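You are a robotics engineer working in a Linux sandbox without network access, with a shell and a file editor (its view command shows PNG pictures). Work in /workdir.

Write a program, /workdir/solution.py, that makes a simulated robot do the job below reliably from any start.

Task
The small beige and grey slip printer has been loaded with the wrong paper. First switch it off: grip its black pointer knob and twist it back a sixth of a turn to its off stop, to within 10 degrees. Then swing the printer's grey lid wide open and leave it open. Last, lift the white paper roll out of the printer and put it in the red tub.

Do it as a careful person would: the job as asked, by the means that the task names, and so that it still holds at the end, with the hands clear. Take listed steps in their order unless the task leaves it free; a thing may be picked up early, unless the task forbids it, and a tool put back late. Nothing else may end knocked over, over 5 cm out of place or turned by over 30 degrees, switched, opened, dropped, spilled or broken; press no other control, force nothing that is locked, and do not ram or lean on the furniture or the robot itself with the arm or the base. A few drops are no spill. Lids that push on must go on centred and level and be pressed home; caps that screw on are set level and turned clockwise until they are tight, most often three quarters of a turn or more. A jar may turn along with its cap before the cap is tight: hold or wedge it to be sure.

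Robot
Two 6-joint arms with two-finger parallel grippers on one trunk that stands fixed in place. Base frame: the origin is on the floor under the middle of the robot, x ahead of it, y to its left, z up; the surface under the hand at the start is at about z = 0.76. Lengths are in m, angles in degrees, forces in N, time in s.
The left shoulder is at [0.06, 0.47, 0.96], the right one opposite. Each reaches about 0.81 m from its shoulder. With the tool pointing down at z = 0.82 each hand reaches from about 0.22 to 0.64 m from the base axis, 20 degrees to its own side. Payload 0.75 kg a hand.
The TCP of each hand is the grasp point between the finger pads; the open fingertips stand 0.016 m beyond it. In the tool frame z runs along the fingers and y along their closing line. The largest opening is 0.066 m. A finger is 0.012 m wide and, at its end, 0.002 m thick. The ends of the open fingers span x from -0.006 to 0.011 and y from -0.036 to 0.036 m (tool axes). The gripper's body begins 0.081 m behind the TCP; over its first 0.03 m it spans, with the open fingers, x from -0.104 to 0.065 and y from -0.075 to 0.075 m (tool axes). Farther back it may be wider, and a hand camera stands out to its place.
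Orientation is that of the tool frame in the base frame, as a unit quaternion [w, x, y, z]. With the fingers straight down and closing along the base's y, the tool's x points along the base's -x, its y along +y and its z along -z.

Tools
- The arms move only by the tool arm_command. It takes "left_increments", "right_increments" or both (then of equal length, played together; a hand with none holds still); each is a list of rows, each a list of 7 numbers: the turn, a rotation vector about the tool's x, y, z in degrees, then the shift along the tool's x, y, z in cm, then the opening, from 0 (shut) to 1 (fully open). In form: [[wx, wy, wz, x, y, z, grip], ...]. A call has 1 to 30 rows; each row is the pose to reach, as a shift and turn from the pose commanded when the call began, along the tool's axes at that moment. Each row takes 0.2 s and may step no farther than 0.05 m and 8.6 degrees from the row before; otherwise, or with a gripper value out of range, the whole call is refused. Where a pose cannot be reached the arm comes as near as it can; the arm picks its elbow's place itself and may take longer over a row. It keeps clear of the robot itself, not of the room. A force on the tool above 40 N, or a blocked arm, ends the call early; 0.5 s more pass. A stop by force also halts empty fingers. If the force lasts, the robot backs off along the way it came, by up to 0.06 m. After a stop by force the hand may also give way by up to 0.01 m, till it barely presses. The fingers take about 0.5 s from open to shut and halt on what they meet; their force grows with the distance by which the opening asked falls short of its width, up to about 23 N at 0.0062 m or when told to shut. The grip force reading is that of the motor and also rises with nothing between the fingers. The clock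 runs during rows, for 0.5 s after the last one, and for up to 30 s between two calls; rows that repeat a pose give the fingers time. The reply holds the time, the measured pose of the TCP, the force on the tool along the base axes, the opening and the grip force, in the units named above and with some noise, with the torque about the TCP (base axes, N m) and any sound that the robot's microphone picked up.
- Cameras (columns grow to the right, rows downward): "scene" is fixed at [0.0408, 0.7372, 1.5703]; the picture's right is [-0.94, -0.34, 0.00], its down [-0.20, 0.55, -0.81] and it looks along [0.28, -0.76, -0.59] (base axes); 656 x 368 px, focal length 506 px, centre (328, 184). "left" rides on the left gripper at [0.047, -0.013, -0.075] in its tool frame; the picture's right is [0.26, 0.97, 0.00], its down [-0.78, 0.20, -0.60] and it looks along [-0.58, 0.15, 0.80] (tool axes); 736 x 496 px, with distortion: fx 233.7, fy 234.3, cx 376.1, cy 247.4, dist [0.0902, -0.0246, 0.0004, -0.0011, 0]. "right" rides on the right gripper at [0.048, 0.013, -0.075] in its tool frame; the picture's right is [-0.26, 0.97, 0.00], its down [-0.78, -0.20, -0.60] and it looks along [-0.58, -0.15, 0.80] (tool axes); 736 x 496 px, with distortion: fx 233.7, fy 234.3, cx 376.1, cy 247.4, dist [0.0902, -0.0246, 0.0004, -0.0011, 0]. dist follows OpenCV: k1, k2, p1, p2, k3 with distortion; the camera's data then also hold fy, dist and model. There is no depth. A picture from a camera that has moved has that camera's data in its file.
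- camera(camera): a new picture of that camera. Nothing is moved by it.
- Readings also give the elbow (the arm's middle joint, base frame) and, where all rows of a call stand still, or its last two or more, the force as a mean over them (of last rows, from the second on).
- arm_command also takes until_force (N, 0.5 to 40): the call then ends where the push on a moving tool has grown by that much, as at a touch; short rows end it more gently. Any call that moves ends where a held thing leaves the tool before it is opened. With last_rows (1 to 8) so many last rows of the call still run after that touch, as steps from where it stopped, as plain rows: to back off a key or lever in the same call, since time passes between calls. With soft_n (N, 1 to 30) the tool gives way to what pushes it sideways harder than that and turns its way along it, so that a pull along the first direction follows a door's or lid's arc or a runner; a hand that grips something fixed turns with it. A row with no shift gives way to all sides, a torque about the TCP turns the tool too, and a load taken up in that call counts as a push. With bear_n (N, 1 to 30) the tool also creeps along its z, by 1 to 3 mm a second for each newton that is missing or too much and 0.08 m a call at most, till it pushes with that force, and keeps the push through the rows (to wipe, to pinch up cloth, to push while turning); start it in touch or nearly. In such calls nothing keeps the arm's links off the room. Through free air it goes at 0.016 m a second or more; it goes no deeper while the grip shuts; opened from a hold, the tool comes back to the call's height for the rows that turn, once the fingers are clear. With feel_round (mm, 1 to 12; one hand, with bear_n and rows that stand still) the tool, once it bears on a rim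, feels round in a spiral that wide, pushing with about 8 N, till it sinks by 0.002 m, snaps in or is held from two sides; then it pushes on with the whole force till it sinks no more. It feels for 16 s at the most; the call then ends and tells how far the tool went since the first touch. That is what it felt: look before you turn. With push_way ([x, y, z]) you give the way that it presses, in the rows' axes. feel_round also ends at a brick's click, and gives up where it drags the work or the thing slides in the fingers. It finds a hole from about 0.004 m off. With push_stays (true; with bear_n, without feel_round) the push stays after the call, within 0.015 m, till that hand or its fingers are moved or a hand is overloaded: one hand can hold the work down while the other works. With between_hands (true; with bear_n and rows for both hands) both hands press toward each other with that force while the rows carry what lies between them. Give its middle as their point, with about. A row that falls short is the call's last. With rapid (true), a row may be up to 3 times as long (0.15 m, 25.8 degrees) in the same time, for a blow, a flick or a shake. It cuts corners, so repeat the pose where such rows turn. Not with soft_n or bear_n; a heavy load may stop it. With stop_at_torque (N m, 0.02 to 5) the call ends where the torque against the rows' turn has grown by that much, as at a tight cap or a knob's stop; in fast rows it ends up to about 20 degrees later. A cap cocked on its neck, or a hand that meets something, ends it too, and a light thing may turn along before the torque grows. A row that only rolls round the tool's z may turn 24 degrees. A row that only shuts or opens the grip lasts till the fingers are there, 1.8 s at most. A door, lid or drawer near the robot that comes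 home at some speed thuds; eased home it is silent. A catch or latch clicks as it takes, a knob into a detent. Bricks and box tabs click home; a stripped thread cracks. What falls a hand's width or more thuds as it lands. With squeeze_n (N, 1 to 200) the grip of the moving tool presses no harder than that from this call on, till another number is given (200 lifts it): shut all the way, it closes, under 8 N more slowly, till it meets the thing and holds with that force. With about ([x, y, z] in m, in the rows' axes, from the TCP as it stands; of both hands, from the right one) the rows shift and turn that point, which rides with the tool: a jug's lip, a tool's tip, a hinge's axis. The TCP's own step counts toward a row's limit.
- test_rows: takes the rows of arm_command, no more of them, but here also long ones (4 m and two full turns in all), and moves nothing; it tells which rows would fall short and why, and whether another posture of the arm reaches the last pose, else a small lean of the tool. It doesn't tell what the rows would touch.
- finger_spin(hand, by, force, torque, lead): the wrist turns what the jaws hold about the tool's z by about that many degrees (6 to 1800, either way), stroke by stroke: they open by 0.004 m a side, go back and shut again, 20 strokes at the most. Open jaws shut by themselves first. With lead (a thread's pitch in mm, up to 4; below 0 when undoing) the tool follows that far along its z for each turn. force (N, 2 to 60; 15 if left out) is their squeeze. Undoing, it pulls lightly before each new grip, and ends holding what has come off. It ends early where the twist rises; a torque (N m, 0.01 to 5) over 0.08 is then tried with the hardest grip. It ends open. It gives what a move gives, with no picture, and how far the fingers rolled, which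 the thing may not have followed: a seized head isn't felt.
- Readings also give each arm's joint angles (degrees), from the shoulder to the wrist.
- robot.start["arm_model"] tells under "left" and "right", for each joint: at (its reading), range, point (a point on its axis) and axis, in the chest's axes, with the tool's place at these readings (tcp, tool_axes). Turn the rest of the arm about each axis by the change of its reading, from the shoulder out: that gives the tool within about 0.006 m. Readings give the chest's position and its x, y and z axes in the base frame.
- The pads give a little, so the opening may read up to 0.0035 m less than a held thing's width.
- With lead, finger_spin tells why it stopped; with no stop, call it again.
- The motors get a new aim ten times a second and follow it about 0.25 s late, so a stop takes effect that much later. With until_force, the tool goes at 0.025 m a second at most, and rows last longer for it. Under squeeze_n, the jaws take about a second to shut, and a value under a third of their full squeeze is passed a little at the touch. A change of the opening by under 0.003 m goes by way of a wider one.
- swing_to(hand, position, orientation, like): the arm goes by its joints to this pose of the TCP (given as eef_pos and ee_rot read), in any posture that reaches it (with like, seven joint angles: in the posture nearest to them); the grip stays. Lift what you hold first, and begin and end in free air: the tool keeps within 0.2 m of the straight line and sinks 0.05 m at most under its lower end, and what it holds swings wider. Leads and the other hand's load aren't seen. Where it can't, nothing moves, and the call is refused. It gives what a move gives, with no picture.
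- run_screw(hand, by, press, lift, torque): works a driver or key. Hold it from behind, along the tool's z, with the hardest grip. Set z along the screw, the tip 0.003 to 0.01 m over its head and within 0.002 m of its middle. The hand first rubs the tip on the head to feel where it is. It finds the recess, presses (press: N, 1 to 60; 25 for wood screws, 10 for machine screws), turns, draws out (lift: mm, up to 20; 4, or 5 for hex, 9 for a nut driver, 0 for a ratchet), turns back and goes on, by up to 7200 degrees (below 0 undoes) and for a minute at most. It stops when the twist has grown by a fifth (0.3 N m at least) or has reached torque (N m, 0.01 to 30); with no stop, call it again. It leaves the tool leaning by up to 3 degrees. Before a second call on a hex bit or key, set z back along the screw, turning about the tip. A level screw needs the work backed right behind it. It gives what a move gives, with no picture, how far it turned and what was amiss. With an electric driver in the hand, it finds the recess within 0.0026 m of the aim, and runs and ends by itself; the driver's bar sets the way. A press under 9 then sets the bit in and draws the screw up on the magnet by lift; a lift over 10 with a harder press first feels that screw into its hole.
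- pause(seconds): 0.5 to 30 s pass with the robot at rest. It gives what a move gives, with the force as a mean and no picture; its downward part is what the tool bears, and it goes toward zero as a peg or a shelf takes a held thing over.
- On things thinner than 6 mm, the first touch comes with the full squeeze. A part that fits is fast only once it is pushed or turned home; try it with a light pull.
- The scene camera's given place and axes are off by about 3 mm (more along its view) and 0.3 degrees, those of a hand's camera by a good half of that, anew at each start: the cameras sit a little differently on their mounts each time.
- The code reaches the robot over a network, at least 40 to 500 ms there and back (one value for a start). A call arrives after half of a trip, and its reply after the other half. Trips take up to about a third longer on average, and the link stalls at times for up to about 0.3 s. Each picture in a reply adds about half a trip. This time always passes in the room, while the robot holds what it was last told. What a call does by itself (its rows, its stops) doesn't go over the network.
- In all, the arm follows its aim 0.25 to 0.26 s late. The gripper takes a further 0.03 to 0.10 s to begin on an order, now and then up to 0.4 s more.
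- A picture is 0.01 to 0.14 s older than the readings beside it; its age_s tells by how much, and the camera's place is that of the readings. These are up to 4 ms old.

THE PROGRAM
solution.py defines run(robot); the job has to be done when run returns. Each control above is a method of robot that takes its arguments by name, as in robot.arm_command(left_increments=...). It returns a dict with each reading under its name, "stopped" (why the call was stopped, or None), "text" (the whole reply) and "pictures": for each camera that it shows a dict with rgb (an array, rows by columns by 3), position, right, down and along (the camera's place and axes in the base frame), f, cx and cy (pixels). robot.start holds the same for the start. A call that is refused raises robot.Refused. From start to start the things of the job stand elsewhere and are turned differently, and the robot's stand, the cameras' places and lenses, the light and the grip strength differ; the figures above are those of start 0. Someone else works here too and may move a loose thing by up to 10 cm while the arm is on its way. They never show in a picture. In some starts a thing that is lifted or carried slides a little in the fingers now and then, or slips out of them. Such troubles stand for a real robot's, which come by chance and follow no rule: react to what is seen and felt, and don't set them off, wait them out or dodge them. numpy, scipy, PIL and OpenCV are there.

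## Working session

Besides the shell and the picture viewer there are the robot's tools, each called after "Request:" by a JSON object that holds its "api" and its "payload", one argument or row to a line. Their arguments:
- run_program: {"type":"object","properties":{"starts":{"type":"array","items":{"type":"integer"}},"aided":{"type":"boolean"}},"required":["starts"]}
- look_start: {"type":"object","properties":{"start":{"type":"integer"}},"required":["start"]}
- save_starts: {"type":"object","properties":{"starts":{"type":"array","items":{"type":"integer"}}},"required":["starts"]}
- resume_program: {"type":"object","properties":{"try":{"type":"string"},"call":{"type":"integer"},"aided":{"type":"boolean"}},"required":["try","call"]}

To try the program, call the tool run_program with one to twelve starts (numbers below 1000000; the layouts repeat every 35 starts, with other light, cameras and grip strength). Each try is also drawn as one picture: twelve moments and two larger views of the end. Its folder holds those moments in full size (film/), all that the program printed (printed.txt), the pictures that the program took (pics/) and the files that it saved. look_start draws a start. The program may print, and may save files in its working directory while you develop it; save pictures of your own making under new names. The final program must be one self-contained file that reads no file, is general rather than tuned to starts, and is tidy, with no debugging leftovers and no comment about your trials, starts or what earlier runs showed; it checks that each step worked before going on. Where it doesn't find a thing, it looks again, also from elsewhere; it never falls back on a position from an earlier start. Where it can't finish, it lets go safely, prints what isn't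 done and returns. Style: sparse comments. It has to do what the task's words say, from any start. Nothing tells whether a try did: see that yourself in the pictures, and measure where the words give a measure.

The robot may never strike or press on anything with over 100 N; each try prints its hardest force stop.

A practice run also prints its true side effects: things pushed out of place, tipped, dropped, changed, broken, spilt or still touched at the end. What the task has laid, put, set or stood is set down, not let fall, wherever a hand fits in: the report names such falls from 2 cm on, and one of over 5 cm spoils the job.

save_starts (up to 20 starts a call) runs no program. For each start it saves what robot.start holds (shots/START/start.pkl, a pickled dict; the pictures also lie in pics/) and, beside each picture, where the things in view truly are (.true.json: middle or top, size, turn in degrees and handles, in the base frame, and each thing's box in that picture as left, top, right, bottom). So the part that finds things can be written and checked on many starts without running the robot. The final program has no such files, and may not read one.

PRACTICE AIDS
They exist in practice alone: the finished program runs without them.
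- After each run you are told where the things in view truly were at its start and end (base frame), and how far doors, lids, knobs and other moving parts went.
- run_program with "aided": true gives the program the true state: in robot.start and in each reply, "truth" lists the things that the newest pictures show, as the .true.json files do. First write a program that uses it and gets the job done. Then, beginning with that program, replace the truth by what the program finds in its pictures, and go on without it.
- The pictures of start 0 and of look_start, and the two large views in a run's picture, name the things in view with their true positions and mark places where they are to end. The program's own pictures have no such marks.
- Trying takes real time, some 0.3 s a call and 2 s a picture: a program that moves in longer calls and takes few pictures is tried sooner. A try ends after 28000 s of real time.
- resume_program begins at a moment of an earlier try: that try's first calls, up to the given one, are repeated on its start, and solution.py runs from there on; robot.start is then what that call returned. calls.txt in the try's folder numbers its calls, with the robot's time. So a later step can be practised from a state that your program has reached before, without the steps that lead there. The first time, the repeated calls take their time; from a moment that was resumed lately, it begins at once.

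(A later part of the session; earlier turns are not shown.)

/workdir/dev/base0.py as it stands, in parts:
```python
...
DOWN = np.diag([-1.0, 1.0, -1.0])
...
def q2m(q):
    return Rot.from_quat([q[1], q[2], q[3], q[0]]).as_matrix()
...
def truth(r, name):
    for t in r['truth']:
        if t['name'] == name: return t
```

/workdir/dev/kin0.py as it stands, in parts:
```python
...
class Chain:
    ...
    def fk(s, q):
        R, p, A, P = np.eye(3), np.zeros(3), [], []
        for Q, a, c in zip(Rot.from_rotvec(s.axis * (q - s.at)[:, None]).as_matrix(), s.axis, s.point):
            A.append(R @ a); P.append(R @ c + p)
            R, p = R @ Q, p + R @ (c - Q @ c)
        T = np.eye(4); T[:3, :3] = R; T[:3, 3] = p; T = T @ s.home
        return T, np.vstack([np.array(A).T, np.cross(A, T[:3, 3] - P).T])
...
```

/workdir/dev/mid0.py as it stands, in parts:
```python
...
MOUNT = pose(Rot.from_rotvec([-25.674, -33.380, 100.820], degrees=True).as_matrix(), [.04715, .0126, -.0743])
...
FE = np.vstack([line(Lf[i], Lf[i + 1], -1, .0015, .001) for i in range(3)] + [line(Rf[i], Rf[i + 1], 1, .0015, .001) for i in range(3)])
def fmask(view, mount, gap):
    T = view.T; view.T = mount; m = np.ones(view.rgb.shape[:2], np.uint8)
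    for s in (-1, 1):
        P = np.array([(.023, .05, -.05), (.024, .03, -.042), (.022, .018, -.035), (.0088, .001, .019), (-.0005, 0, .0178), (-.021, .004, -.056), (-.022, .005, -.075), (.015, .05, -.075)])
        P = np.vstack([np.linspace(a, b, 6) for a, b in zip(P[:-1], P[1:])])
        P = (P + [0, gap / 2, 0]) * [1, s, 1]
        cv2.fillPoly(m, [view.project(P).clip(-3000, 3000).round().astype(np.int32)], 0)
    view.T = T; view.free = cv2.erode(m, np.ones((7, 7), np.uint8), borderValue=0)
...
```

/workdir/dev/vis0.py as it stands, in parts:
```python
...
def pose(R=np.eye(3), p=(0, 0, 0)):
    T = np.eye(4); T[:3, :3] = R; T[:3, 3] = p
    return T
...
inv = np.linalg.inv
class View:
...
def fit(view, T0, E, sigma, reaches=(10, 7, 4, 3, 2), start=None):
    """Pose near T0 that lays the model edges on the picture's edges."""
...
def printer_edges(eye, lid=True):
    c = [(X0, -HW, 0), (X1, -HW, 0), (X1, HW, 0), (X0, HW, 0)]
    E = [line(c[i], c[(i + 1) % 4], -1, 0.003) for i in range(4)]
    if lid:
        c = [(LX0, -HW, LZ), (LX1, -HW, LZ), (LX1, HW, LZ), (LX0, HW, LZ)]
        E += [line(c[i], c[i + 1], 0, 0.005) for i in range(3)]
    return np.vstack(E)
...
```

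Request:
{"api": "run_program", "payload": {
  "starts": [0,2,12,16,22,29],
  "aided": true
}}

```text
start 0: the program ran to its end; ended at 61 s after 54 calls; force stops 0; side effects: none; picture: runs/006_start0/film.png
truly, at the start (base frame, m): printer power switch middle [0.35, -0.12, 0.851], turned to 60.0 degrees (shut 0.0, open 60.0); printer lid middle [0.446, -0.15, 0.845], turned to -0.0 degrees (shut 0.0, open 100.0); paper roll middle [0.43, -0.15, 0.806], turned -90.0 degrees; rejects tub top [0.291, -0.382, 0.763], turned 43.0 degrees; battery carton middle [0.377, -0.672, 0.954], turned -90.0 degrees; dust flap middle [0.496, -0.62, 0.935], turned to 77.0 degrees (shut 0.0, open 150.0); battery carton middle [0.39, -0.675, 0.934], turned -88.0 degrees; tuck tongue middle [0.5, -0.671, 0.95], turned to 75.4 degrees (shut -20.0, open 90.0); battery carton middle [0.385, -0.691, 0.913], turned -90.0 degrees; carton lid middle [0.499, -0.671, 0.925], turned to 84.3 degrees (shut 0.0, open 175.0); tuck tongue middle [0.513, -0.671, 0.928], turned to 78.8 degrees (shut -20.0, open 90.0); battery carton middle [0.388, -0.679, 0.893], turned -97.0 degrees; battery carton middle [0.392, -0.676, 0.872], turned -101.0 degrees; battery carton middle [0.387, -0.67, 0.852], turned -105.0 degrees; battery carton middle [0.414, -0.663, 0.831], turned -106.0 degrees; rejects tub middle [0.291, -0.382, 0.785], turned 43.0 degrees
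truly, at the end (base frame, m): printer lid middle [0.446, -0.15, 0.845], turned to -0.0 degrees (shut 0.0, open 100.0); paper roll middle [0.43, -0.15, 0.806], turned -90.0 degrees; rejects tub top [0.291, -0.382, 0.763], turned 43.0 degrees; slip printer middle [0.372, -0.15, 0.803], turned -90.0 degrees; slip printer cord middle [0.509, -0.02, 0.772]; slip printer plug middle [0.543, 0.035, 0.845], turned -90.0 degrees; rejects tub middle [0.291, -0.382, 0.785], turned 43.0 degrees; barcode reader cord middle [0.504, 0.216, 0.773]
truly, parts that move: printer power switch turns from 0 (shut) to 60 (open) degrees: 60 at the start, 60 to 60 on the way, 60 at the end; printer lid turns from 0 (shut) to 100 (open) degrees: -0 at the start, -0 to -0 on the way, -0 at the end; dust flap turns from 0 (shut) to 150 (open) degrees: 77 at the start, 77 to 77 on the way, 77 at the end; tuck tongue turns from -20 (shut) to 90 (open) degrees: 75.4 at the start, 75.4 to 75.4 on the way, 75.4 at the end; carton lid turns from 0 (shut) to 175 (open) degrees: 84.3 at the start, 84.3 to 84.3 on the way, 84.3 at the end; tuck tongue turns from -20 (shut) to 90 (open) degrees: 78.8 at the start, 78.8 to 78.8 on the way, 78.8 at the end; print key slides from 0 (shut) to 2 (open) mm: -0 at the start, -0 to -0 on the way, -0 at the end; tuck tongue turns from -20 (shut) to 90 (open) degrees: 75.4 at the start, 75.4 to 75.4 on the way, 75.4 at the end

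start 2: the program ran to its end; ended at 69 s after 54 calls; force stops 0; side effects: none; picture: runs/006_start2/film.png
truly, at the start (base frame, m): printer power switch middle [0.35, -0.02, 0.851], turned to 60.0 degrees (shut 0.0, open 60.0); printer lid middle [0.446, -0.05, 0.845], turned to -0.0 degrees (shut 0.0, open 100.0); paper roll middle [0.43, -0.05, 0.806], turned -90.0 degrees; rejects tub top [0.409, -0.312, 0.763], turned -82.0 degrees; print key middle [0.35, -0.08, 0.844], slid to -0.0 (shut 0.0, open 0.002); slip printer middle [0.372, -0.05, 0.803], turned -90.0 degrees; slip printer plug middle [0.543, 0.135, 0.845], turned -90.0 degrees; rejects tub middle [0.409, -0.312, 0.785], turned -82.0 degrees; slip printer cord middle [0.509, 0.08, 0.772]; barcode reader plug middle [0.543, 0.235, 0.845], turned -90.0 degrees; box of warranty cards middle [0.66, 0.0, 1.32], turned -84.0 degrees; battery carton middle [0.377, -0.572, 0.954], turned -90.0 degrees
truly, at the end (base frame, m): printer power switch middle [0.35, -0.02, 0.851], turned to 60.0 degrees (shut 0.0, open 60.0); printer lid middle [0.446, -0.05, 0.845], turned to -0.0 degrees (shut 0.0, open 100.0); paper roll middle [0.43, -0.05, 0.806], turned -90.0 degrees; rejects tub top [0.409, -0.312, 0.763], turned -82.0 degrees; print key middle [0.35, -0.08, 0.844], slid to -0.0 (shut 0.0, open 0.002); slip printer middle [0.372, -0.05, 0.803], turned -90.0 degrees; slip printer cord middle [0.509, 0.08, 0.772]; slip printer plug middle [0.543, 0.135, 0.845], turned -90.0 degrees; rejects tub middle [0.409, -0.312, 0.785], turned -82.0 degrees; barcode reader plug middle [0.543, 0.235, 0.845], turned -90.0 degrees; barcode reader cord middle [0.504, 0.316, 0.773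]
truly, parts that move: printer power switch turns from 0 (shut) to 60 (open) degrees: 60 at the start, 60 to 60 on the way, 60 at the end; printer lid turns from 0 (shut) to 100 (open) degrees: -0 at the start, -0 to -0 on the way, -0 at the end; print key slides from 0 (shut) to 2 (open) mm: -0 at the start, -0 to -0 on the way, -0 at the end; dust flap turns from 0 (shut) to 150 (open) degrees: 79.2 at the start, 79.2 to 89.7 on the way, 89.7 at the end; carton lid turns from 0 (shut) to 175 (open) degrees: 81.9 at the start, 81.9 to 81.9 on the way, 81.9 at the end; dust flap turns from 0 (shut) to 150 (open) degrees: 89.7 at the start, 89.7 to 89.7 on the way, 89.7 at the end; dust flap turns from 0 (shut) to 150 (open) degrees: 81.4 at the start, 81.4 to 81.4 on the way, 81.4 at the end; dust flap turns from 0 (shut) to 150 (open) degrees: 83.5 at the start, 83.5 to 83.5 on the way, 83.5 at the end

start 12: the program ran to its end; ended at 74 s after 54 calls; force stops 2, the hardest at 40 N; side effects: none; picture: runs/006_start12/film.png
truly, at the start (base frame, m): printer power switch middle [0.4, -0.02, 0.851], turned to 60.0 degrees (shut 0.0, open 60.0); printer lid middle [0.496, -0.05, 0.845], turned to -0.0 degrees (shut 0.0, open 100.0); paper roll middle [0.48, -0.05, 0.806], turned -90.0 degrees; rejects tub top [0.397, -0.207, 0.763], turned 103.0 degrees; print key middle [0.4, -0.08, 0.844], slid to -0.0 (shut 0.0, open 0.002); rejects tub middle [0.397, -0.207, 0.785], turned 103.0 degrees; slip printer middle [0.423, -0.05, 0.803], turned -90.0 degrees; battery carton middle [0.427, -0.572, 0.954], turned -90.0 degrees; battery carton middle [0.44, -0.575, 0.934], turned -88.0 degrees; slip printer plug middle [0.593, 0.135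, 0.845], turned -90.0 degrees; battery carton middle [0.435, -0.591, 0.913], turned -90.0 degrees; battery carton middle [0.438, -0.579, 0.893], turned -97.0 degrees; battery carton middle [0.442, -0.575, 0.872], turned -101.0 degrees; carton lid middle [0.536, -0.571, 0.946], turned to 81.9 degrees (shut 0.0, open 175.0); battery carton middle [0.437, -0.57, 0.852], turned -105.0 degrees; tuck tongue middle [0.551, -0.571, 0.95], turned to 75.4 degrees (shut -20.0, open 90.0)
truly, at the end (base frame, m): printer power switch middle [0.4, -0.02, 0.851], turned to 60.0 degrees (shut 0.0, open 60.0); printer lid middle [0.496, -0.05, 0.845], turned to -0.0 degrees (shut 0.0, open 100.0); paper roll middle [0.48, -0.05, 0.806], turned -90.0 degrees; rejects tub top [0.397, -0.207, 0.763], turned 103.0 degrees; print key middle [0.4, -0.08, 0.844], slid to -0.0 (shut 0.0, open 0.002); slip printer middle [0.423, -0.05, 0.803], turned -90.0 degrees; slip printer cord middle [0.559, 0.08, 0.772]; rejects tub middle [0.397, -0.207, 0.785], turned 103.0 degrees; slip printer plug middle [0.593, 0.135, 0.845], turned -90.0 degrees; barcode reader plug middle [0.593, 0.235, 0.845], turned -90.0 degrees; barcode reader cord middle [0.554, 0.316, 0.773]
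truly, parts that move: printer power switch turns from 0 (shut) to 60 (open) degrees: 60 at the start, 60 to 60 on the way, 60 at the end; printer lid turns from 0 (shut) to 100 (open) degrees: -0 at the start, -0 to -0 on the way, -0 at the end; print key slides from 0 (shut) to 2 (open) mm: -0 at the start, -0 to -0 on the way, -0 at the end; carton lid turns from 0 (shut) to 175 (open) degrees: 81.9 at the start, 81.9 to 81.9 on the way, 81.9 at the end; tuck tongue turns from -20 (shut) to 90 (open) degrees: 75.4 at the start, 75.4 to 75.4 on the way, 75.4 at the end
time_s: 54.9
left_eef_pos: [0.2613, 0.3997, 1.1491]
left_ee_rot: [-0.005, 0.0, 1.0, -0.001]
left_force: [-0.4, 0.2, 0.3]
left_torque: [0.1, 0.3, 0.01]
left_finger_gap: 0.0661
left_finger_force: 0.0
left_joint angles: [19.0, -24.6, 0.0, 96.9, 0.3, 108.2, 19.0]
left_elbow: [-0.0078, 0.4924, 1.2582]
right_eef_pos: [0.4767, -0.0195, 0.9069]
right_ee_rot: [0.159, -0.003, 0.987, -0.013]
right_force: [-17.9, -22.0, -5.6]
right_torque: [0.27, -0.31, 0.05]
right_finger_gap: 0.0662
right_finger_force: 0.0
right_joint angles: [52.2, 53.8, 0.0, 34.8, -15.4, 81.5, 52.7]
right_elbow: [0.2288, -0.2509, 1.0877]
right joints allow a turn about the tool's z of: [120.0, -220.0]
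chest position: [0.0, -0.0001, 0.96]
chest axes: [[1.0, 0.0, 0.0], [0.0, 1.0, 0.0], [0.0, 0.0, 1.0]]
stops so far: 1, the hardest at 40 N
stopped in row 2 (right hand): the force on the tool passed its limit at 40 N (the readings are from after the stop); the commanded pose is now the measured one
time_s: 64.7
left_eef_pos: [0.2616, 0.3997, 1.1493]
left_ee_rot: [-0.004, 0.0, 1.0, -0.001]
left_force: [-0.2, 0.4, 0.7]
left_torque: [0.07, 0.16, -0.01]
left_finger_gap: 0.0661
left_finger_force: 0.1
left_joint angles: [19.0, -24.6, 0.0, 96.9, 0.3, 108.1, 19.0]
left_elbow: [-0.0078, 0.4924, 1.2582]
right_eef_pos: [0.5067, -0.0521, 0.8886]
right_ee_rot: [0.147, -0.006, 0.989, -0.025]
right_force: [-19.7, -21.9, -4.5]
right_torque: [0.32, -0.17, 0.05]
right_finger_gap: 0.0662
right_finger_force: 0.1
right_joint angles: [47.7, 54.2, 0.0, 37.3, -14.6, 79.4, 48.6]
right_elbow: [0.2479, -0.2622, 1.0901]
right joints allow a turn about the tool's z of: [120.0, -220.0]
chest position: [0.0, -0.0001, 0.96]
chest axes: [[1.0, 0.0, 0.0], [0.0, 1.0, 0.0], [0.0, 0.0, 1.0]]
stops so far: 2, the hardest at 40 N
stopped in row 2 (right hand): the force on the tool passed its limit at 40 N (the readings are from after the stop); the commanded pose is now the measured one

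start 16: the program ran to its end; ended at 72 s after 54 calls; force stops 0; side effects: none; picture: runs/006_start16/film.png
truly, at the start (base frame, m): printer power switch middle [0.35, -0.02, 0.851], turned to 60.0 degrees (shut 0.0, open 60.0); printer lid middle [0.446, -0.05, 0.845], turned to -0.0 degrees (shut 0.0, open 100.0); paper roll middle [0.43, -0.05, 0.806], turned -90.0 degrees; rejects tub top [0.433, -0.226, 0.763], turned -59.0 degrees; print key middle [0.35, -0.08, 0.844], slid to -0.0 (shut 0.0, open 0.002); rejects tub middle [0.433, -0.226, 0.785], turned -59.0 degrees; slip printer middle [0.373, -0.05, 0.803], turned -90.0 degrees; dust flap middle [0.485, -0.518, 0.955], turned to 89.3 degrees (shut 0.0, open 150.0); slip printer plug middle [0.543, 0.135, 0.845], turned -90.0 degrees; dust flap middle [0.496, -0.52, 0.935], turned to 77.0 degrees (shut 0.0, open 150.0); battery carton middle [0.377, -0.572, 0.954], turned -90.0 degrees; battery carton middle [0.39, -0.575, 0.934], turned -88.0 degrees; slip printer cord middle [0.509, 0.08, 0.772]; barcode reader plug middle [0.543, 0.235, 0.845], turned -90.0 degrees; carton lid middle [0.486, -0.571, 0.946], turned to 81.9 degrees (shut 0.0, open 175.0); battery carton middle [0.388, -0.579, 0.893], turned -97.0 degrees
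truly, at the end (base frame, m): printer power switch middle [0.35, -0.02, 0.851], turned to 60.0 degrees (shut 0.0, open 60.0); printer lid middle [0.446, -0.05, 0.845], turned to -0.0 degrees (shut 0.0, open 100.0); paper roll middle [0.43, -0.05, 0.806], turned -90.0 degrees; rejects tub top [0.433, -0.226, 0.763], turned -59.0 degrees; print key middle [0.35, -0.08, 0.844], slid to -0.0 (shut 0.0, open 0.002); slip printer middle [0.373, -0.05, 0.803], turned -90.0 degrees; slip printer cord middle [0.509, 0.08, 0.772]; rejects tub middle [0.433, -0.226, 0.785], turned -59.0 degrees; slip printer plug middle [0.543, 0.135, 0.845], turned -90.0 degrees; barcode reader plug middle [0.543, 0.235, 0.845], turned -90.0 degrees; barcode reader cord middle [0.504, 0.316, 0.773]; box of anti-static bags middle [0.67, 0.4, 1.325], turned -82.0 degrees
truly, parts that move: printer power switch turns from 0 (shut) to 60 (open) degrees: 60 at the start, 60 to 60 on the way, 60 at the end; printer lid turns from 0 (shut) to 100 (open) degrees: -0 at the start, -0 to -0 on the way, -0 at the end; print key slides from 0 (shut) to 2 (open) mm: -0 at the start, -0 to -0 on the way, -0 at the end; dust flap turns from 0 (shut) to 150 (open) degrees: 89.3 at the start, 89.3 to 89.3 on the way, 89.3 at the end; dust flap turns from 0 (shut) to 150 (open) degrees: 77 at the start, 77 to 77 on the way, 77 at the end; carton lid turns from 0 (shut) to 175 (open) degrees: 81.9 at the start, 81.9 to 81.9 on the way, 81.9 at the end; dust flap turns from 0 (shut) to 150 (open) degrees: 83.3 at the start, 83.3 to 83.3 on the way, 83.3 at the end; tuck tongue turns from -20 (shut) to 90 (open) degrees: 75.4 at the start, 75.4 to 75.4 on the way, 75.4 at the end

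start 22: the program ran to its end; ended at 76 s after 54 calls; force stops 0; side effects: none; picture: runs/006_start22/film.png
truly, at the start (base frame, m): printer power switch middle [0.4, -0.07, 0.851], turned to 60.0 degrees (shut 0.0, open 60.0); printer lid middle [0.496, -0.1, 0.845], turned to -0.0 degrees (shut 0.0, open 100.0); paper roll middle [0.48, -0.1, 0.806], turned -90.0 degrees; rejects tub top [0.433, -0.308, 0.763], turned 106.0 degrees; print key middle [0.4, -0.13, 0.844], slid to -0.0 (shut 0.0, open 0.002); dust flap middle [0.535, -0.568, 0.955], turned to 89.3 degrees (shut 0.0, open 150.0); battery carton middle [0.427, -0.622, 0.954], turned -90.0 degrees; rejects tub middle [0.433, -0.308, 0.785], turned 106.0 degrees; slip printer middle [0.422, -0.1, 0.803], turned -90.0 degrees; dust flap middle [0.546, -0.57, 0.935], turned to 77.0 degrees (shut 0.0, open 150.0); battery carton middle [0.44, -0.625, 0.934], turned -88.0 degrees; slip printer plug middle [0.593, 0.085, 0.845], turned -90.0 degrees; battery carton middle [0.435, -0.641, 0.913], turned -90.0 degrees; carton lid middle [0.536, -0.622, 0.946], turned to 81.9 degrees (shut 0.0, open 175.0); battery carton middle [0.438, -0.629, 0.893], turned -97.0 degrees; tuck tongue middle [0.55, -0.621, 0.95], turned to 75.4 degrees (shut -20.0, open 90.0)
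truly, at the end (base frame, m): printer power switch middle [0.4, -0.07, 0.851], turned to 60.0 degrees (shut 0.0, open 60.0); printer lid middle [0.496, -0.1, 0.845], turned to -0.0 degrees (shut 0.0, open 100.0); paper roll middle [0.48, -0.1, 0.806], turned -90.0 degrees; rejects tub top [0.433, -0.308, 0.763], turned 106.0 degrees; print key middle [0.4, -0.13, 0.844], slid to -0.0 (shut 0.0, open 0.002); slip printer middle [0.422, -0.1, 0.803], turned -90.0 degrees; slip printer cord middle [0.559, 0.03, 0.772]; slip printer plug middle [0.593, 0.085, 0.845], turned -90.0 degrees; rejects tub middle [0.433, -0.308, 0.785], turned 106.0 degrees; barcode reader plug middle [0.593, 0.185, 0.845], turned -90.0 degrees; barcode reader cord middle [0.554, 0.266, 0.773]
truly, parts that move: printer power switch turns from 0 (shut) to 60 (open) degrees: 60 at the start, 60 to 60 on the way, 60 at the end; printer lid turns from 0 (shut) to 100 (open) degrees: -0 at the start, -0 to -0 on the way, -0 at the end; print key slides from 0 (shut) to 2 (open) mm: -0 at the start, -0 to -0 on the way, -0 at the end; dust flap turns from 0 (shut) to 150 (open) degrees: 89.3 at the start, 89.3 to 89.3 on the way, 89.3 at the end; dust flap turns from 0 (shut) to 150 (open) degrees: 77 at the start, 77 to 77 on the way, 77 at the end; carton lid turns from 0 (shut) to 175 (open) degrees: 81.9 at the start, 81.9 to 81.9 on the way, 81.9 at the end; tuck tongue turns from -20 (shut) to 90 (open) degrees: 75.4 at the start, 75.4 to 75.4 on the way, 75.4 at the end; dust flap turns from 0 (shut) to 150 (open) degrees: 83.3 at the start, 83.3 to 83.3 on the way, 83.3 at the end

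start 29: the program ran to its end; ended at 76 s after 54 calls; force stops 0; side effects: none; picture: runs/006_start29/film.png
truly, at the start (base frame, m): printer power switch middle [0.35, -0.12, 0.851], turned to 60.0 degrees (shut 0.0, open 60.0); printer lid middle [0.446, -0.15, 0.845], turned to -0.0 degrees (shut 0.0, open 100.0); paper roll middle [0.43, -0.15, 0.806], turned -90.0 degrees; rejects tub top [0.448, -0.32, 0.763], turned 112.0 degrees; print key middle [0.35, -0.18, 0.844], slid to -0.0 (shut 0.0, open 0.002); rejects tub middle [0.448, -0.32, 0.785], turned 112.0 degrees; dust flap middle [0.485, -0.618, 0.955], turned to 89.3 degrees (shut 0.0, open 150.0); battery carton middle [0.377, -0.672, 0.954], turned -90.0 degrees; battery carton middle [0.39, -0.675, 0.934], turned -88.0 degrees; slip printer middle [0.373, -0.15, 0.803], turned -90.0 degrees; battery carton middle [0.385, -0.691, 0.913], turned -90.0 degrees; battery carton middle [0.388, -0.679, 0.893], turned -97.0 degrees; battery carton middle [0.392, -0.675, 0.872], turned -101.0 degrees; tuck tongue middle [0.501, -0.671, 0.95], turned to 75.4 degrees (shut -20.0, open 90.0); dust flap middle [0.502, -0.64, 0.894], turned to 83.3 degrees (shut 0.0, open 150.0); battery carton middle [0.387, -0.67, 0.852], turned -105.0 degrees
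truly, at the end (base frame, m): printer power switch middle [0.35, -0.12, 0.851], turned to 60.0 degrees (shut 0.0, open 60.0); printer lid middle [0.446, -0.15, 0.845], turned to -0.0 degrees (shut 0.0, open 100.0); paper roll middle [0.43, -0.15, 0.806], turned -90.0 degrees; rejects tub top [0.448, -0.32, 0.763], turned 112.0 degrees; print key middle [0.35, -0.18, 0.844], slid to -0.0 (shut 0.0, open 0.002); slip printer middle [0.373, -0.15, 0.803], turned -90.0 degrees; rejects tub middle [0.448, -0.32, 0.785], turned 112.0 degrees; slip printer cord middle [0.509, -0.02, 0.772]; slip printer plug middle [0.543, 0.035, 0.845], turned -90.0 degrees; barcode reader plug middle [0.543, 0.135, 0.845], turned -90.0 degrees; barcode reader cord middle [0.504, 0.216, 0.773]
truly, parts that move: printer power switch turns from 0 (shut) to 60 (open) degrees: 60 at the start, 60 to 60 on the way, 60 at the end; printer lid turns from 0 (shut) to 100 (open) degrees: -0 at the start, -0 to -0 on the way, -0 at the end; print key slides from 0 (shut) to 2 (open) mm: -0 at the start, -0 to -0 on the way, -0 at the end; dust flap turns from 0 (shut) to 150 (open) degrees: 89.3 at the start, 89.3 to 89.3 on the way, 89.3 at the end; tuck tongue turns from -20 (shut) to 90 (open) degrees: 75.4 at the start, 75.4 to 75.4 on the way, 75.4 at the end; dust flap turns from 0 (shut) to 150 (open) degrees: 83.3 at the start, 83.3 to 83.3 on the way, 83.3 at the end; dust flap turns from 0 (shut) to 150 (open) degrees: 89.7 at the start, 89.7 to 89.7 on the way, 89.7 at the end
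```

```bash
cd /workdir; cat dev/base0.py dev/vis0.py dev/mid0.py dev/kin0.py > dev/lib0.py; cat > dev/t2.py <<'E'
import sys; sys.path.insert(0,'dev')
from lib0 import *
for st in [0,2,12,16,22,29]:
    L=pickle.load(open(f'runs/006_start{st}/log.pkl','rb')); s=pickle.load(open(f'shots/{st}/start.pkl','rb')); C=Chain(s,'right')
    P0=pose(p=np.array(truth(L[0],'printer lid')['pivot'])-[.14,0,-.022]); P=P0
    w=View(L[0]['pictures']['right']); w.T=MOUNT
    T,good,seen,x,res=fit(w,np.eye(4),FE,[1e-5]*3+[.003]*3,(12,8,5,3,2)); mount=inv(T)@MOUNT
    print('START',st,x[3:].round(4),good.mean().round(2)); A=[];B=[]
    for r in L:
        w=View(r['pictures']['right']); tool=w.T@inv(MOUNT); w.T=tool@mount; fmask(w,mount,.066)
        best=max([fit(w,Q@pose(p=[dx,dy,0]),printer_edges(None),[.06]*3+[.01]*3,(14,10,7,4,3,2)) for Q in (P,P0) for dx in(-.01,0,.01) for dy in (-.01,0,.01)],key=lambda o:o[1].sum())
        T,good,seen,x,res=best
        true=P0@inv(T)@tool; e=np.r_[Rot.from_matrix(true[:3,:3]@tool[:3,:3].T).as_rotvec(),true[:3,3]-tool[:3,3]]
        q=np.radians(r['reading']['right_joint angles'])[C.use]; J=C.fk(q)[1]
        ok=good.sum()>.85*seen.sum() and good.sum()>90
        if ok: P=T; A.append(J);B.append(e)
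        print('  ',np.degrees(e[:3]).round(1),(e[3:]*1000).round(1),good.sum(),seen.sum(),'\tdq',np.degrees(np.linalg.solve(J,e)).round(2) if ok else '')
    Wt=np.array([.15]*3+[1]*3); A=np.array(A);B=np.array(B)
    dq=np.linalg.lstsq((A*Wt[:,None]).reshape(-1,6),(B*Wt).ravel(),rcond=None)[0]; R=B-A@dq
    print('  fit',np.degrees(dq).round(2),'res',np.degrees(R[:,:3]).std(0).round(2),(R[:,3:].std(0)*1000).round(1))
E
python3 dev/t2.py
```

```text
START 0 [0.0012 0.0012 0.001 ] 0.92
   [-1.9 -0.9 -2.2] [ 1.1 -2.8  0.9] 175 175 	dq [ 0.64  0.55 -0.78 -2.08  1.67  2.88]
   [-2.1 -0.7 -1.8] [ 2.3 -2.9  1.5] 162 164 	dq [ 0.39  0.52 -1.05 -1.95  1.65  2.71]
   [-2.  -0.5 -1.7] [ 2.6 -4.9  1.7] 152 165 	dq [ 0.08  0.29 -0.79 -1.73  1.71  2.29]
   [-2.1 -0.  -1.6] [ 3.9 -3.3  1.6] 163 173 	dq [-0.04  0.95 -1.82 -1.45  2.51  2.04]
   [-1.9 -0.  -1.8] [ 2.8 -2.6  2.2] 158 160 	dq [ 0.06  0.82 -1.73 -1.28  2.42  2.19]
   [-1.4 -0.2 -2.1] [ 5.  -3.4  2.5] 131 133 	dq [-0.21  0.78 -1.64 -0.98  2.53  1.64]
   [ 0.4 -3.  -1.2] [-11.5  -7.3   2.2] 111 127 	dq [ 1.75 -3.29  4.96 -3.45 -2.51  5.05]
   [-0.9 -0.6 -2.1] [ 6.5 -3.7  2.6] 161 164 	dq [-0.55  0.56 -1.1  -0.82  1.85  1.27]
   [-1.1  1.4 -1.3] [ 5.3 -3.3  1.9] 111 118 	dq [-0.95  1.35 -2.05 -0.02  2.49  0.35]
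   [ 0.   2.1 -0.8] [ 5.9  5.2 -7.4] 105 120 	dq [ 0.2   3.02 -1.77  0.59  0.6   0.88]
   [-1.1  1.1 -1.7] [-0.9  1.4  1.5] 118 119 	dq [ 0.94  0.42 -1.01 -1.49  1.62  3.63]
   [-1.4  0.6 -1.8] [-10.5  -8.7   9.4] 29 29 	dq 
  fit [ 0.1   0.48 -0.91 -1.15  1.65  2.09] res [0.66 0.96 0.35] [4.9 3.1 2.7]
START 2 [-0.0015  0.0008 -0.0005] 0.89
   [-3.1 -1.6  1.1] [ 4.3 -6.6  2.2] 176 176 	dq [ 0.34  0.55 -1.09 -2.87  2.3  -1.23]
   [-3.2 -1.2  1.7] [ 4.2 -6.4  2. ] 166 167 	dq [ 0.31  0.86 -1.85 -2.83  2.9  -1.11]
   [-3.1 -1.1  1.7] [ 5.1 -7.3  2.5] 148 160 	dq [ 0.09  0.84 -1.97 -2.62  3.12 -1.28]
   [-3.2 -0.9  1.8] [ 5.2 -6.4  2.1] 172 173 	dq [ 0.09  1.27 -2.69 -2.5   3.59 -1.44]
   [-2.9 -0.9  1.6] [ 4.3 -6.7  2.4] 155 163 	dq [ 0.1   0.93 -2.12 -2.35  3.15 -1.35]
   [-3.3 -1.1  1.5] [ 6.5 -5.6  3.5] 128 130 	dq [-0.08  0.74 -1.66 -2.11  2.86 -1.98]
   [-3.8 -0.3  0.9] [ 7.6 -4.6  3.6] 113 119 	dq [-0.26  1.94 -3.77 -1.63  4.49 -2.46]
   [-3.  -1.7  1.4] [ 8.9 -6.   4.4] 169 170 	dq [-0.36  0.34 -0.88 -2.11  2.18 -2.16]
   [-2.8 -0.1  2.2] [ 5.1 -7.4  1.6] 104 111 	dq [-0.26  0.82 -1.5  -2.02  2.76 -1.89]
   [-3.6  0.8  2.5] [ 0.9 -6.3  3. ] 110 123 	dq [ 0.26  0.9  -2.11 -2.62  3.99 -0.97]
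   [-3.   0.5  2.7] [ 0.5 -3.8 -0.9] 123 124 	dq [ 0.44  0.96 -1.43 -2.5   2.65 -0.83]
   [-3.6 -0.4  1.6] [ -9.9 -11.4   8.9] 33 34 	dq 
  fit [ 0.04  0.76 -1.62 -2.36  2.87 -1.52] res [0.22 0.4  0.17] [1.1 1.2 1. ]
START 12 [-0.0014  0.0005 -0.0008] 0.9
   [ 1.2  1.1 -2.1] [-2.5 -2.3  1.6] 187 188 	dq [-0.43 -0.93  1.14  1.37 -0.31  1.93]
   [ 1.1  1.3 -2.3] [-1.1 -2.   3.9] 170 173 	dq [-0.67 -0.7   0.52  1.69  0.17  1.62]
   [ 1.   1.7 -2.3] [ 0.1 -2.9  4.4] 153 165 	dq [-0.88 -0.53  0.15  1.96  0.59  1.43]
   [ 1.   1.8 -2.2] [ 0.3 -2.3  4.1] 165 169 	dq [-0.87 -0.17 -0.47  1.99  0.93  1.38]
   [ 1.2  1.3 -2.1] [-1.4 -2.1  4.4] 159 160 	dq [-0.63 -1.33  1.67  1.77 -0.55  1.64]
   [ 1.4  1.8 -3. ] [ 0.3 -3.6  2.2] 143 146 	dq [-0.9  -0.31 -0.31  2.18  0.92  1.35]
   [ 1.1  2.4 -2.8] [ 1.5 -2.4  2. ] 120 131 	dq [-1.04  0.76 -2.24  2.47  2.36  0.99]
   [ 1.4  2.  -3.1] [ 1.2 -4.6  1.3] 159 161 	dq [-1.09 -0.4  -0.21  2.39  0.7   1.09]
   [ 1.5  1.1 -2.7] [-1.5 -1.   1.4] 122 130 	dq [-0.79 -0.57  0.61  1.95 -0.31  1.45]
   [ 2.4  2.  -2.7] [ 1.6  2.4 -0.8] 105 114 	dq [-1.25  0.72 -0.66  3.25  0.4   0.34]
   [ 1.7  1.6 -3.3] [-1.6 -0.2  3.9] 109 111 	dq [-0.8  -0.42 -0.16  2.17  0.94  1.64]
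   [ 0.4  0.4 -3.9] [-17.9  -1.9   9.3] 29 29 	dq 
  fit [-0.84 -0.27 -0.19  2.05  0.68  1.47] res [0.28 0.44 0.13] [1.2 0.9 1.5]
START 16 [ 0.0031 -0.0005 -0.001 ] 0.95
   [2.8 0.4 0.3] [-9.2  5.   1.5] 188 188 	dq [ 0.51 -1.9   2.7   1.73 -3.    0.72]
   [ 3.4  0.2 -0.2] [-6.9  4.2  3.1] 182 187 	dq [ 0.1  -2.39  3.47  2.06 -3.74  0.16]
   [ 3.4  0.5 -0.3] [-5.8  3.7  3.4] 147 156 	dq [-0.12 -2.38  3.61  2.3  -3.74 -0.05]
   [ 3.2  0.9 -0.3] [-5.4  4.2  3.6] 159 162 	dq [-0.19 -1.99  2.87  2.49 -3.1  -0.12]
   [ 3.5  0.7 -0.3] [-6.1  4.   4.1] 143 148 	dq [-0.17 -2.53  3.76  2.54 -3.79 -0.01]
   [ 2.9  1.2 -0.3] [-6.5  2.9  1.7] 151 155 	dq [-0.1  -1.5   1.9   2.32 -2.34  0.22]
   [3.1 1.3 0.2] [-6.8  2.8  2.2] 140 143 	dq [-0.18 -1.87  2.35  2.57 -2.61  0.01]
   [2.7 2.1 0. ] [-8.2  1.9  0.1] 167 173 	dq [-0.09 -1.49  1.67  2.67 -2.34 -0.01]
   [ 3.6  0.2 -0.6] [-5.2  4.7  1.9] 116 123 	dq [-0.21 -1.77  2.2   2.54 -3.1  -0.38]
   [ 3.8 -0.4 -1. ] [-1.   5.8  1. ] 108 120 	dq [-0.7  -1.09  1.52  3.37 -2.92 -1.15]
   [ 3.1 -1.  -1.7] [-3.2  2.8  5.4] 113 117 	dq [-0.26 -2.04  1.86  2.34 -2.37  0.11]
   [ 2.5 -0.2 -1.6] [-6.4  9.2  3.4] 42 42 	dq 
  fit [-0.12 -1.58  1.96  2.46 -2.56 -0.01] res [0.27 0.26 0.14] [1.6 1.1 1.2]
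START 22 [-0.0003 -0.0013 -0.0006] 0.87
   [-0.2  0.8 -0.9] [-0.5 -3.1  3.3] 174 176 	dq [-0.36 -0.05 -0.65  0.45  1.39  0.31]
   [-0.1  0.9 -0.7] [-0.2 -2.5  4.5] 168 170 	dq [-0.39 -0.03 -0.83  0.55  1.54  0.18]
   [ 0.1  0.9 -0.4] [-0.2 -2.7  5.1] 150 165 	dq [-0.47 -0.31 -0.43  0.76  1.2  -0.17]
   [-0.2  1.3 -0.6] [ 0.7 -2.3  5.2] 167 170 	dq [-0.53  0.38 -1.67  0.84  2.32 -0.07]
   [ 0.2  0.8 -0.6] [ 0.1 -2.7  5.4] 159 160 	dq [-0.48 -0.38 -0.36  0.78  1.06  0.04]
   [-0.1  1.2 -1.2] [ 1.3 -2.9  3.5] 142 144 	dq [-0.62  0.12 -1.21  1.28  1.91 -0.44]
   [ 1.7 -1.7 -0. ] [-14.6  -7.8   3.7] 117 139 	dq 
   [-0.   1.3 -1.3] [ 2.4 -4.   3.7] 161 162 	dq [-0.93 -0.16 -0.9   1.65  1.5  -0.89]
   [ 0.6  2.3 -0.4] [ 2.8 -3.9  4.1] 114 125 	dq [-1.59  0.62 -1.71  2.04  2.46 -1.71]
   [ 1.   1.6 -0.2] [ 3.7  1.8 -3.6] 105 117 	dq [-0.84  1.57 -1.25  1.8   0.81 -1.23]
   [ 0.2  0.8 -0.9] [-0.8  0.8  1.3] 113 114 	dq [ 0.    0.12 -0.48  0.3   0.92  0.87]
   [ 0.3 -1.7  0.7] [-16.4   7.7   0.1] 30 49 	dq 
  fit [-0.57  0.09 -0.87  0.92  1.49 -0.16] res [0.29 0.5  0.19] [1.5 1.2 2.6]
START 29 [-0.0005  0.0017  0.0001] 0.93
   [ 1.8  0.8 -0.6] [-3.8  0.   2.3] 188 188 	dq [-0.38 -1.03  0.82  1.7  -0.68  0.18]
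   [ 1.8  0.8 -1. ] [-2.   0.3  3.5] 177 177 	dq [-0.61 -0.94  0.7   1.88 -0.61 -0.11]
   [ 2.   1.  -1.2] [-1.3 -0.8  4.1] 151 164 	dq [-0.85 -1.05  0.83  2.14 -0.61 -0.36]
   [ 1.8  1.3 -1.1] [-0.7  0.2  3.9] 164 166 	dq [-0.85 -0.61  0.18  2.25 -0.07 -0.43]
   [ 2.1  1.2 -1.1] [-1.7 -0.1  4.5] 154 156 	dq [-0.83 -1.05  0.77  2.35 -0.6  -0.41]
   [ 1.6  1.4 -1.4] [-1.2 -1.4  2.2] 146 146 	dq [-0.82 -0.63  0.13  2.41 -0.04 -0.53]
   [ 0.9  2.7 -1.6] [1.6 0.5 2.2] 119 130 	dq [-1.21  0.79 -2.19  3.19  2.09 -1.23]
   [ 1.5  1.9 -1.2] [-1.6 -3.2  1.3] 168 171 	dq [-1.08 -1.02  0.46  2.65 -0.5  -0.95]
   [ 2.3  0.9 -1. ] [-1.6  0.6  2.8] 126 135 	dq [-1.09 -0.8   0.41  2.48 -0.38 -0.89]
   [ 3.5  0.3 -0.8] [ 3.7  6.1 -5.6] 107 120 	dq [-1.31  0.96  0.47  4.03 -2.01 -2.31]
   [ 2.1 -0.1 -1.8] [-0.8  1.7  3. ] 115 117 	dq [-0.78 -0.85  0.55  2.37 -0.47 -0.31]
   [ 1.8  1.3 -1.2] [-4.5 -0.2  9.2] 37 37 	dq 
  fit [-0.86 -0.64  0.32  2.36 -0.35 -0.49] res [0.47 0.47 0.25] [1.7 1.4 2.6]
```

```bash
cd /workdir; cat > dev/t3.py <<'E'
import sys; sys.path.insert(0,'dev')
from lib0 import *
for st in [0,2,12,16,22,29]:
    M=[m for m in pickle.load(open(f'runs/006_start{st}/moves.pkl','rb')) if m[0]=='right']; s=pickle.load(open(f'shots/{st}/start.pkl','rb')); C=Chain(s,'right'); q0=C.at
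    D=[];Bs=[];F=[]
    for _,p,R,r in M:
        q=np.radians(r['right_joint angles'])[C.use]
        qc,ok=C.ik(pose(R,p),q); q,_=C.ik(pose(q2m(r['right_ee_rot']),r['right_eef_pos']),q)
        D.append(np.degrees(q-q0));Bs.append(np.degrees(qc-q)); q0=q; F.append((np.degrees(q[2]),np.linalg.norm(r['right_force'])))
        if st in(12,) : print(ok,D[-1].round(1),'\t',Bs[-1].round(2),'\t',((r['right_eef_pos']-p)*1000).round(1),r['right_force'],round(np.degrees(q[2])))
    D=np.array(D);Bs=np.array(Bs)
    print(st,'+',[f'{Bs[D[:,j]>.5,j].mean():.2f}~{Bs[D[:,j]>.5,j].std():.2f}' for j in range(6)])
    print(st,'-',[f'{Bs[D[:,j]<-.5,j].mean():.2f}~{Bs[D[:,j]<-.5,j].std():.2f}' for j in range(6)], 'maxF',np.array(max(F,key=lambda f:f[1])).round())
E
python3 dev/t3.py
```

```text
0 + ['0.06~0.15', '0.19~0.21', '0.20~0.27', '0.77~0.19', '0.15~0.11', '0.01~0.22']
0 - ['-0.24~0.11', '-1.55~0.68', '-0.58~0.12', '0.65~0.18', '-0.27~0.10', '-0.35~0.22'] maxF [89. 20.]
2 + ['0.17~0.11', '0.59~0.16', '0.50~0.34', '0.20~0.20', '-0.01~0.16', '0.27~0.22']
2 - ['-0.07~0.08', '-1.63~0.45', '-0.52~0.29', '0.02~0.19', '-0.31~0.27', '-0.20~0.17'] maxF [58. 31.]
True [ 16.9  32.7 -34.5  -8.1  -4.4  16.5] 	 [ 0.26  0.25 -0.28 -0.2   0.09  0.24] 	 [ 0.9 -1.7  0.6] [-15.3, -22.9, -10.2] 52
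True [-4.7  9.4 -3.7  7.7 -0.1 -4. ] 	 [-0.08  0.02  0.18  0.34 -0.07 -0.3 ] 	 [0.6 0.  1.1] [-19.6, -22.5, -6.7] 48
True [ 1.7  6.5 -6.6  0.1  0.2 61.3] 	 [ 0.12  0.    0.58  0.23 -0.56  0.28] 	 [ 1.6 -1.1  3.1] [-13.8, -20.0, -2.4] 41
True [  0.    1.9  -3.4   0.1   1.8 -59.2] 	 [ 0.13 -0.34  1.06  0.14 -0.9  -0.43] 	 [ 1.5 -1.   2.2] [-20.2, -27.3, -5.4] 38
True [  0.4   0.6  -2.9  -0.2   2.  -59.9] 	 [ 0.11  0.    0.3   0.3  -0.18 -0.12] 	 [ 1.9 -1.1  1.6] [-20.5, -28.7, -6.8] 35
True [  2.3 -14.   33.3 -17.4 -27.8  67.7] 	 [ 0.22 -2.02  0.39 -0.17 -0.33  0.32] 	 [  0.6  -2.1 -17.4] [16.2, 23.1, 0.3] 68
True [ -0.5  -0.5 -10.1   1.   10.2  -3.9] 	 [-0.21 -2.06 -0.16  0.12 -0.06 -0.19] 	 [ -1.5   0.7 -20.9] [-1.3, -2.5, -8.7] 58
True [ 10.4 -10.7  24.   -8.4 -11.2  17. ] 	 [ 0.33 -1.76  0.33  0.07 -0.31  0.31] 	 [  2.7  -1.8 -13.5] [10.0, 19.9, -0.6] 82
True [-20.   -3.8  -1.4  24.8  12.7 -58.9] 	 [-0.14 -0.39 -0.1   0.23 -0.04 -0.17] 	 [-0.7 -0.2 -3.6] [-9.1, -8.6, -5.0] 81
True [-14.4 -13.7  21.3   5.6 -15.5 -46.4] 	 [ 0.02 -1.4   0.37  0.07 -0.16 -0.15] 	 [ 1.2  0.3 -8.1] [15.4, 9.2, 1.0] 102
True [-0.   1.7  4.9  0.5 -8.5 -0.8] 	 [ 0.02  0.64  0.76  0.16 -0.63 -0.37] 	 [2.6 1.  8.1] [1.5, 2.2, 7.0] 107
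True [ 9.5 -7.5  2.  -6.  15.7 52.3] 	 [-0.03 -1.29  0.14  0.16  0.27 -0.05] 	 [ 1.4  0.7 -7.1] [10.2, 8.8, -2.9] 109
True [ 10.   40.7 -57.1 -15.4   3.   33.1] 	 [ 0.16  0.39 -0.47 -0.31  0.17  0.07] 	 [-0.3 -1.2  1. ] [-18.8, -22.9, -4.3] 52
True [ 0.   0.1 -1.9  0.   1.9 -0.1] 	 [ 0.13  0.12 -0.14 -0.21 -0.03 -0.3 ] 	 [ 0.1 -1.   0.2] [-18.2, -23.2, -6.1] 50
True [ 0.  -0.  -1.5 -0.   1.6 -0.5] 	 [ 0.13  0.03 -0.42 -0.05  0.16 -0.29] 	 [ 0.2 -1.5 -2.1] [-16.5, -20.6, -5.6] 49
True [ 0.   0.1 -2.2  0.1  2.  -0.6] 	 [ 0.12 -0.08 -0.17 -0.06  0.02 -0.26] 	 [ 0.4 -1.1 -1.9] [-18.1, -22.1, -7.5] 47
True [ 0.1  0.  -2.3 -0.   2.1 -0.4] 	 [ 0.05  0.01 -0.01  0.05 -0.18 -0.39] 	 [ 0.1 -1.  -0.1] [-19.8, -24.0, -7.6] 44
True [-0.  -0.1  0.6  0.1 -1.2  0.1] 	 [ 0.07 -0.06  1.54 -0.12 -0.92  0.06] 	 [1.4 0.9 7.8] [3.9, 5.0, 7.2] 45
True [-0.   0.1  2.2 -0.  -2.   0.2] 	 [ 0.07 -0.18  1.25 -0.2  -0.81  0.35] 	 [1.  0.8 4.9] [5.3, 6.7, 7.3] 47
True [ 0.  -0.1  2.1 -0.1 -2.   0.7] 	 [ 0.05  0.01  0.91 -0.25 -0.6   0.18] 	 [0.6 0.9 4.9] [5.7, 6.1, 5.8] 49
True [-0.1  0.   1.9 -0.1 -1.9  0.5] 	 [ 0.11  0.19  0.6  -0.33 -0.36  0.21] 	 [0.7 0.6 5. ] [4.7, 5.5, 7.0] 51
True [ 0.5  2.2 -3.2 -0.1  1.5  0.3] 	 [ 0.25  0.33 -0.53 -0.24  0.21  0.  ] 	 [ 0.6 -2.1  0.2] [-19.4, -23.2, -6.0] 48
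True [ 0.7  2.9 -5.6 -0.   2.8 -0.1] 	 [ 0.23  0.07  0.11 -0.19 -0.26  0.08] 	 [ 1.  -1.7  1.1] [-20.7, -26.5, -5.6] 42
True [ 0.6  3.3 -6.2  0.1  2.9 -0.1] 	 [ 0.28 -0.09  0.48 -0.26 -0.37  0.05] 	 [ 1.6 -1.4  1.4] [-21.3, -28.5, -5.7] 36
True [ 0.6  4.1 -8.  -0.   3.9 -0.4] 	 [ 0.29 -0.16  0.67 -0.25 -0.5  -0.04] 	 [ 1.7 -1.6  1.6] [-21.3, -28.0, -5.3] 28
True [-0.3 -1.5  7.   0.2 -3.3  0.1] 	 [-0.02 -2.75  1.5  -0.46 -0.95  0.32] 	 [ -1.6   0.5 -21.5] [-17.9, -22.0, -5.6] 35
True [-0.5 -1.5  6.2 -0.  -3.2  0.1] 	 [-0.08 -1.78 -0.01 -0.01  0.16  0.12] 	 [ -1.6  -0.5 -18.8] [22.7, 30.2, 1.1] 41
True [-0.7 -2.7  5.   0.  -2.5 -0. ] 	 [-0.06 -1.81  0.07 -0.07  0.2   0.16] 	 [ -1.3  -0.2 -18.4] [22.7, 28.6, -0.3] 46
True [-0.7 -2.5  4.3 -0.  -1.9 -0. ] 	 [-0.05 -1.74  0.21 -0.06 -0.02  0.12] 	 [ -1.2  -0.4 -16.7] [21.2, 26.6, 0.0] 51
True [-0.7  0.  -2.2 -0.   0.7 -1. ] 	 [-0.15  0.21 -1.26  0.21  0.67 -0.19] 	 [-2.2 -0.9 -4.6] [-14.6, -16.0, -6.0] 48
True [-0.8  1.5 -4.6  0.3  1.9 -1.3] 	 [-0.09  0.95 -0.85  0.15  0.43 -0.15] 	 [-0.8 -0.1  5.4] [-21.4, -24.1, -4.9] 44
True [-0.7  3.  -5.8  0.2  2.4 -1.4] 	 [-0.11  0.51  0.08  0.22  0.04 -0.06] 	 [0.3 1.  6.1] [-23.6, -25.5, -4.5] 38
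True [-0.7  3.  -5.9  0.4  2.7 -1.4] 	 [-0.14  0.59 -0.05  0.12 -0.01 -0.07] 	 [-0.5  1.1  6.2] [-24.9, -25.6, -5.1] 32
True [ 0.4 -0.5  5.3  0.  -2.1  0.9] 	 [ 0.21 -2.02  0.63 -0.17 -0.5   0.46] 	 [  0.   -2.6 -18.3] [-19.7, -21.9, -4.5] 37
True [ 0.6 -0.3  3.7 -0.2 -1.6  1.2] 	 [ 0.14 -2.28  1.25 -0.04 -0.48  0.2 ] 	 [  0.9  -1.2 -17.1] [26.1, 28.6, 0.7] 41
True [ 0.8 -2.4  4.7 -0.3 -2.1  1.4] 	 [ 0.13 -2.11  0.83  0.04 -0.18  0.1 ] 	 [  0.9  -1.3 -17.2] [24.3, 27.3, -1.3] 46
True [ 0.8 -2.2  4.1 -0.2 -1.6  1.4] 	 [ 0.15 -1.92  0.49  0.03 -0.04 -0.03] 	 [  0.7  -1.8 -16.9] [22.4, 26.1, -1.8] 50
True [ 0.  -0.1  0.1  0.  -0.  -0.1] 	 [ 0.14 -1.85  0.42  0.03 -0.03  0.07] 	 [  0.5  -1.8 -16.6] [18.9, 22.3, -2.2] 50
True [ 0.  -0.  -0.   0.   0.1  0. ] 	 [ 0.12 -1.82  0.43  0.03 -0.08  0.06] 	 [  0.3  -1.7 -16.2] [18.5, 20.6, -2.0] 50
True [-0.  -0.1  0.1  0.1 -0.1 -0. ] 	 [ 0.13 -1.71  0.32 -0.04  0.03  0.07] 	 [  0.2  -1.6 -15.8] [16.5, 18.4, -1.8] 50
12 + ['0.19~0.09', '0.23~0.35', '0.66~0.48', '0.19~0.10', '-0.03~0.34', '0.19~0.15']
12 - ['-0.09~0.05', '-1.75~0.54', '-0.05~0.52', '-0.09~0.18', '-0.34~0.35', '-0.21~0.11'] maxF [41. 39.]
16 + ['0.06~0.10', '0.38~0.15', '0.60~0.34', '0.16~0.20', '-0.16~0.21', '0.10~0.19']
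16 - ['-0.19~0.04', '-1.90~0.53', '-0.09~0.18', '0.04~0.06', '-0.52~0.18', '-0.31~0.15'] maxF [58. 29.]
22 + ['0.01~0.13', '0.15~0.24', '0.80~0.34', '0.32~0.09', '-0.12~0.17', '0.16~0.24']
22 - ['-0.33~0.10', '-1.78~0.75', '-0.20~0.43', '0.02~0.07', '-0.63~0.26', '-0.38~0.21'] maxF [62. 26.]
29 + ['0.19~0.04', '0.19~0.14', '0.58~0.16', '0.30~0.17', '-0.06~0.17', '0.08~0.12']
29 - ['-0.22~0.05', '-1.53~0.76', '-0.29~0.14', '0.07~0.10', '-0.55~0.23', '-0.35~0.13'] maxF [86. 21.]
```

```bash
cd /workdir; cat > dev/t4.py <<'E'
import sys; sys.path.insert(0,'dev')
from lib0 import *
from scipy.optimize import least_squares
for hyp in (0,1):
  DATA=[]
  for st in [0,2,12,16,22,29]:
    M=[m for m in pickle.load(open(f'runs/006_start{st}/moves.pkl','rb')) if m[0]=='right']; s=pickle.load(open(f'shots/{st}/start.pkl','rb')); C=Chain(s,'right'); q0=C.at
    T0=pose(q2m(s['right_ee_rot']),s['right_eef_pos']); fix=pose(DOWN,T0[:3,3])@inv(T0) if hyp else np.eye(4)
    D=[]
    for _,p,R,r in M:
        if r['stopped']: break
        T1=pose(q2m(r['right_ee_rot']),r['right_eef_pos']); w=Rot.from_matrix(T0[:3,:3].T@T1[:3,:3]).as_rotvec(); Q=[q0]
        for a in np.linspace(0,1,9)[1:]:
            Q.append(C.ik(pose(T0[:3,:3]@Rot.from_rotvec(a*w).as_matrix(),T0[:3,3]*(1-a)+a*T1[:3,3]),Q[-1])[0])
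        q0=Q[-1];T0=T1; c=fix@pose(R,p)
        e=np.r_[Rot.from_matrix(c[:3,:3]@T1[:3,:3].T).as_rotvec(),c[:3,3]-T1[:3,3]]
        wr=T1[:3,3]-.2*T1[:3,2]
        D.append((np.diff(Q,axis=0),C.fk(q0)[1],e,np.linalg.norm((wr-C.point[1])[:2])))
    DATA.append(D)
  def res(x):
    out=[]
    for D in DATA:
        m=np.zeros(6); rest=np.zeros(6)
        for dQ,J,e,rad in D:
            for d in dQ: m+=(np.sign(d)-m)*(1-np.exp(-np.abs(np.degrees(d))/x[12]))
            b=np.radians(x[:6]*m+x[6:12]); b[1]*=(rad/.5)**x[14]
            r=e-J@b; out.append(r-x[13]*rest); rest=r
    return np.array(out)
  s=least_squares(lambda x:(res(x)*[100,100,100,1000,1000,1000]).ravel(),[.17,1,.4,.1,.2,.2,0,-.7,.1,0,-.2,0,.4,.3,1],loss='soft_l1')
  R=res(s.x); print(hyp,s.cost,s.x.round(2),np.degrees(R[:,:3]).std(0).round(2),(R[:,3:].std(0)*1000).round(1),(np.abs(R[:,3:]).max(0)*1000).round(1))
E
python3 dev/t4.py
```

```text
0 638.6432283924449 [ 0.15  0.91  0.34  0.1   0.11  0.19  0.01 -0.82  0.09 -0.01 -0.21  0.07  0.25  0.56  0.41] [0.37 0.33 0.14] [0.7 0.8 4.2] [ 3.1  2.7 20.6]
1 632.7236092754836 [ 0.15  0.94  0.33  0.14  0.1   0.21 -0.07 -0.92  0.01 -0.1  -0.53  0.17  0.25  0.51  0.68] [0.36 0.33 0.14] [0.8 0.7 4.2] [ 2.8  3.  20.7]
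```

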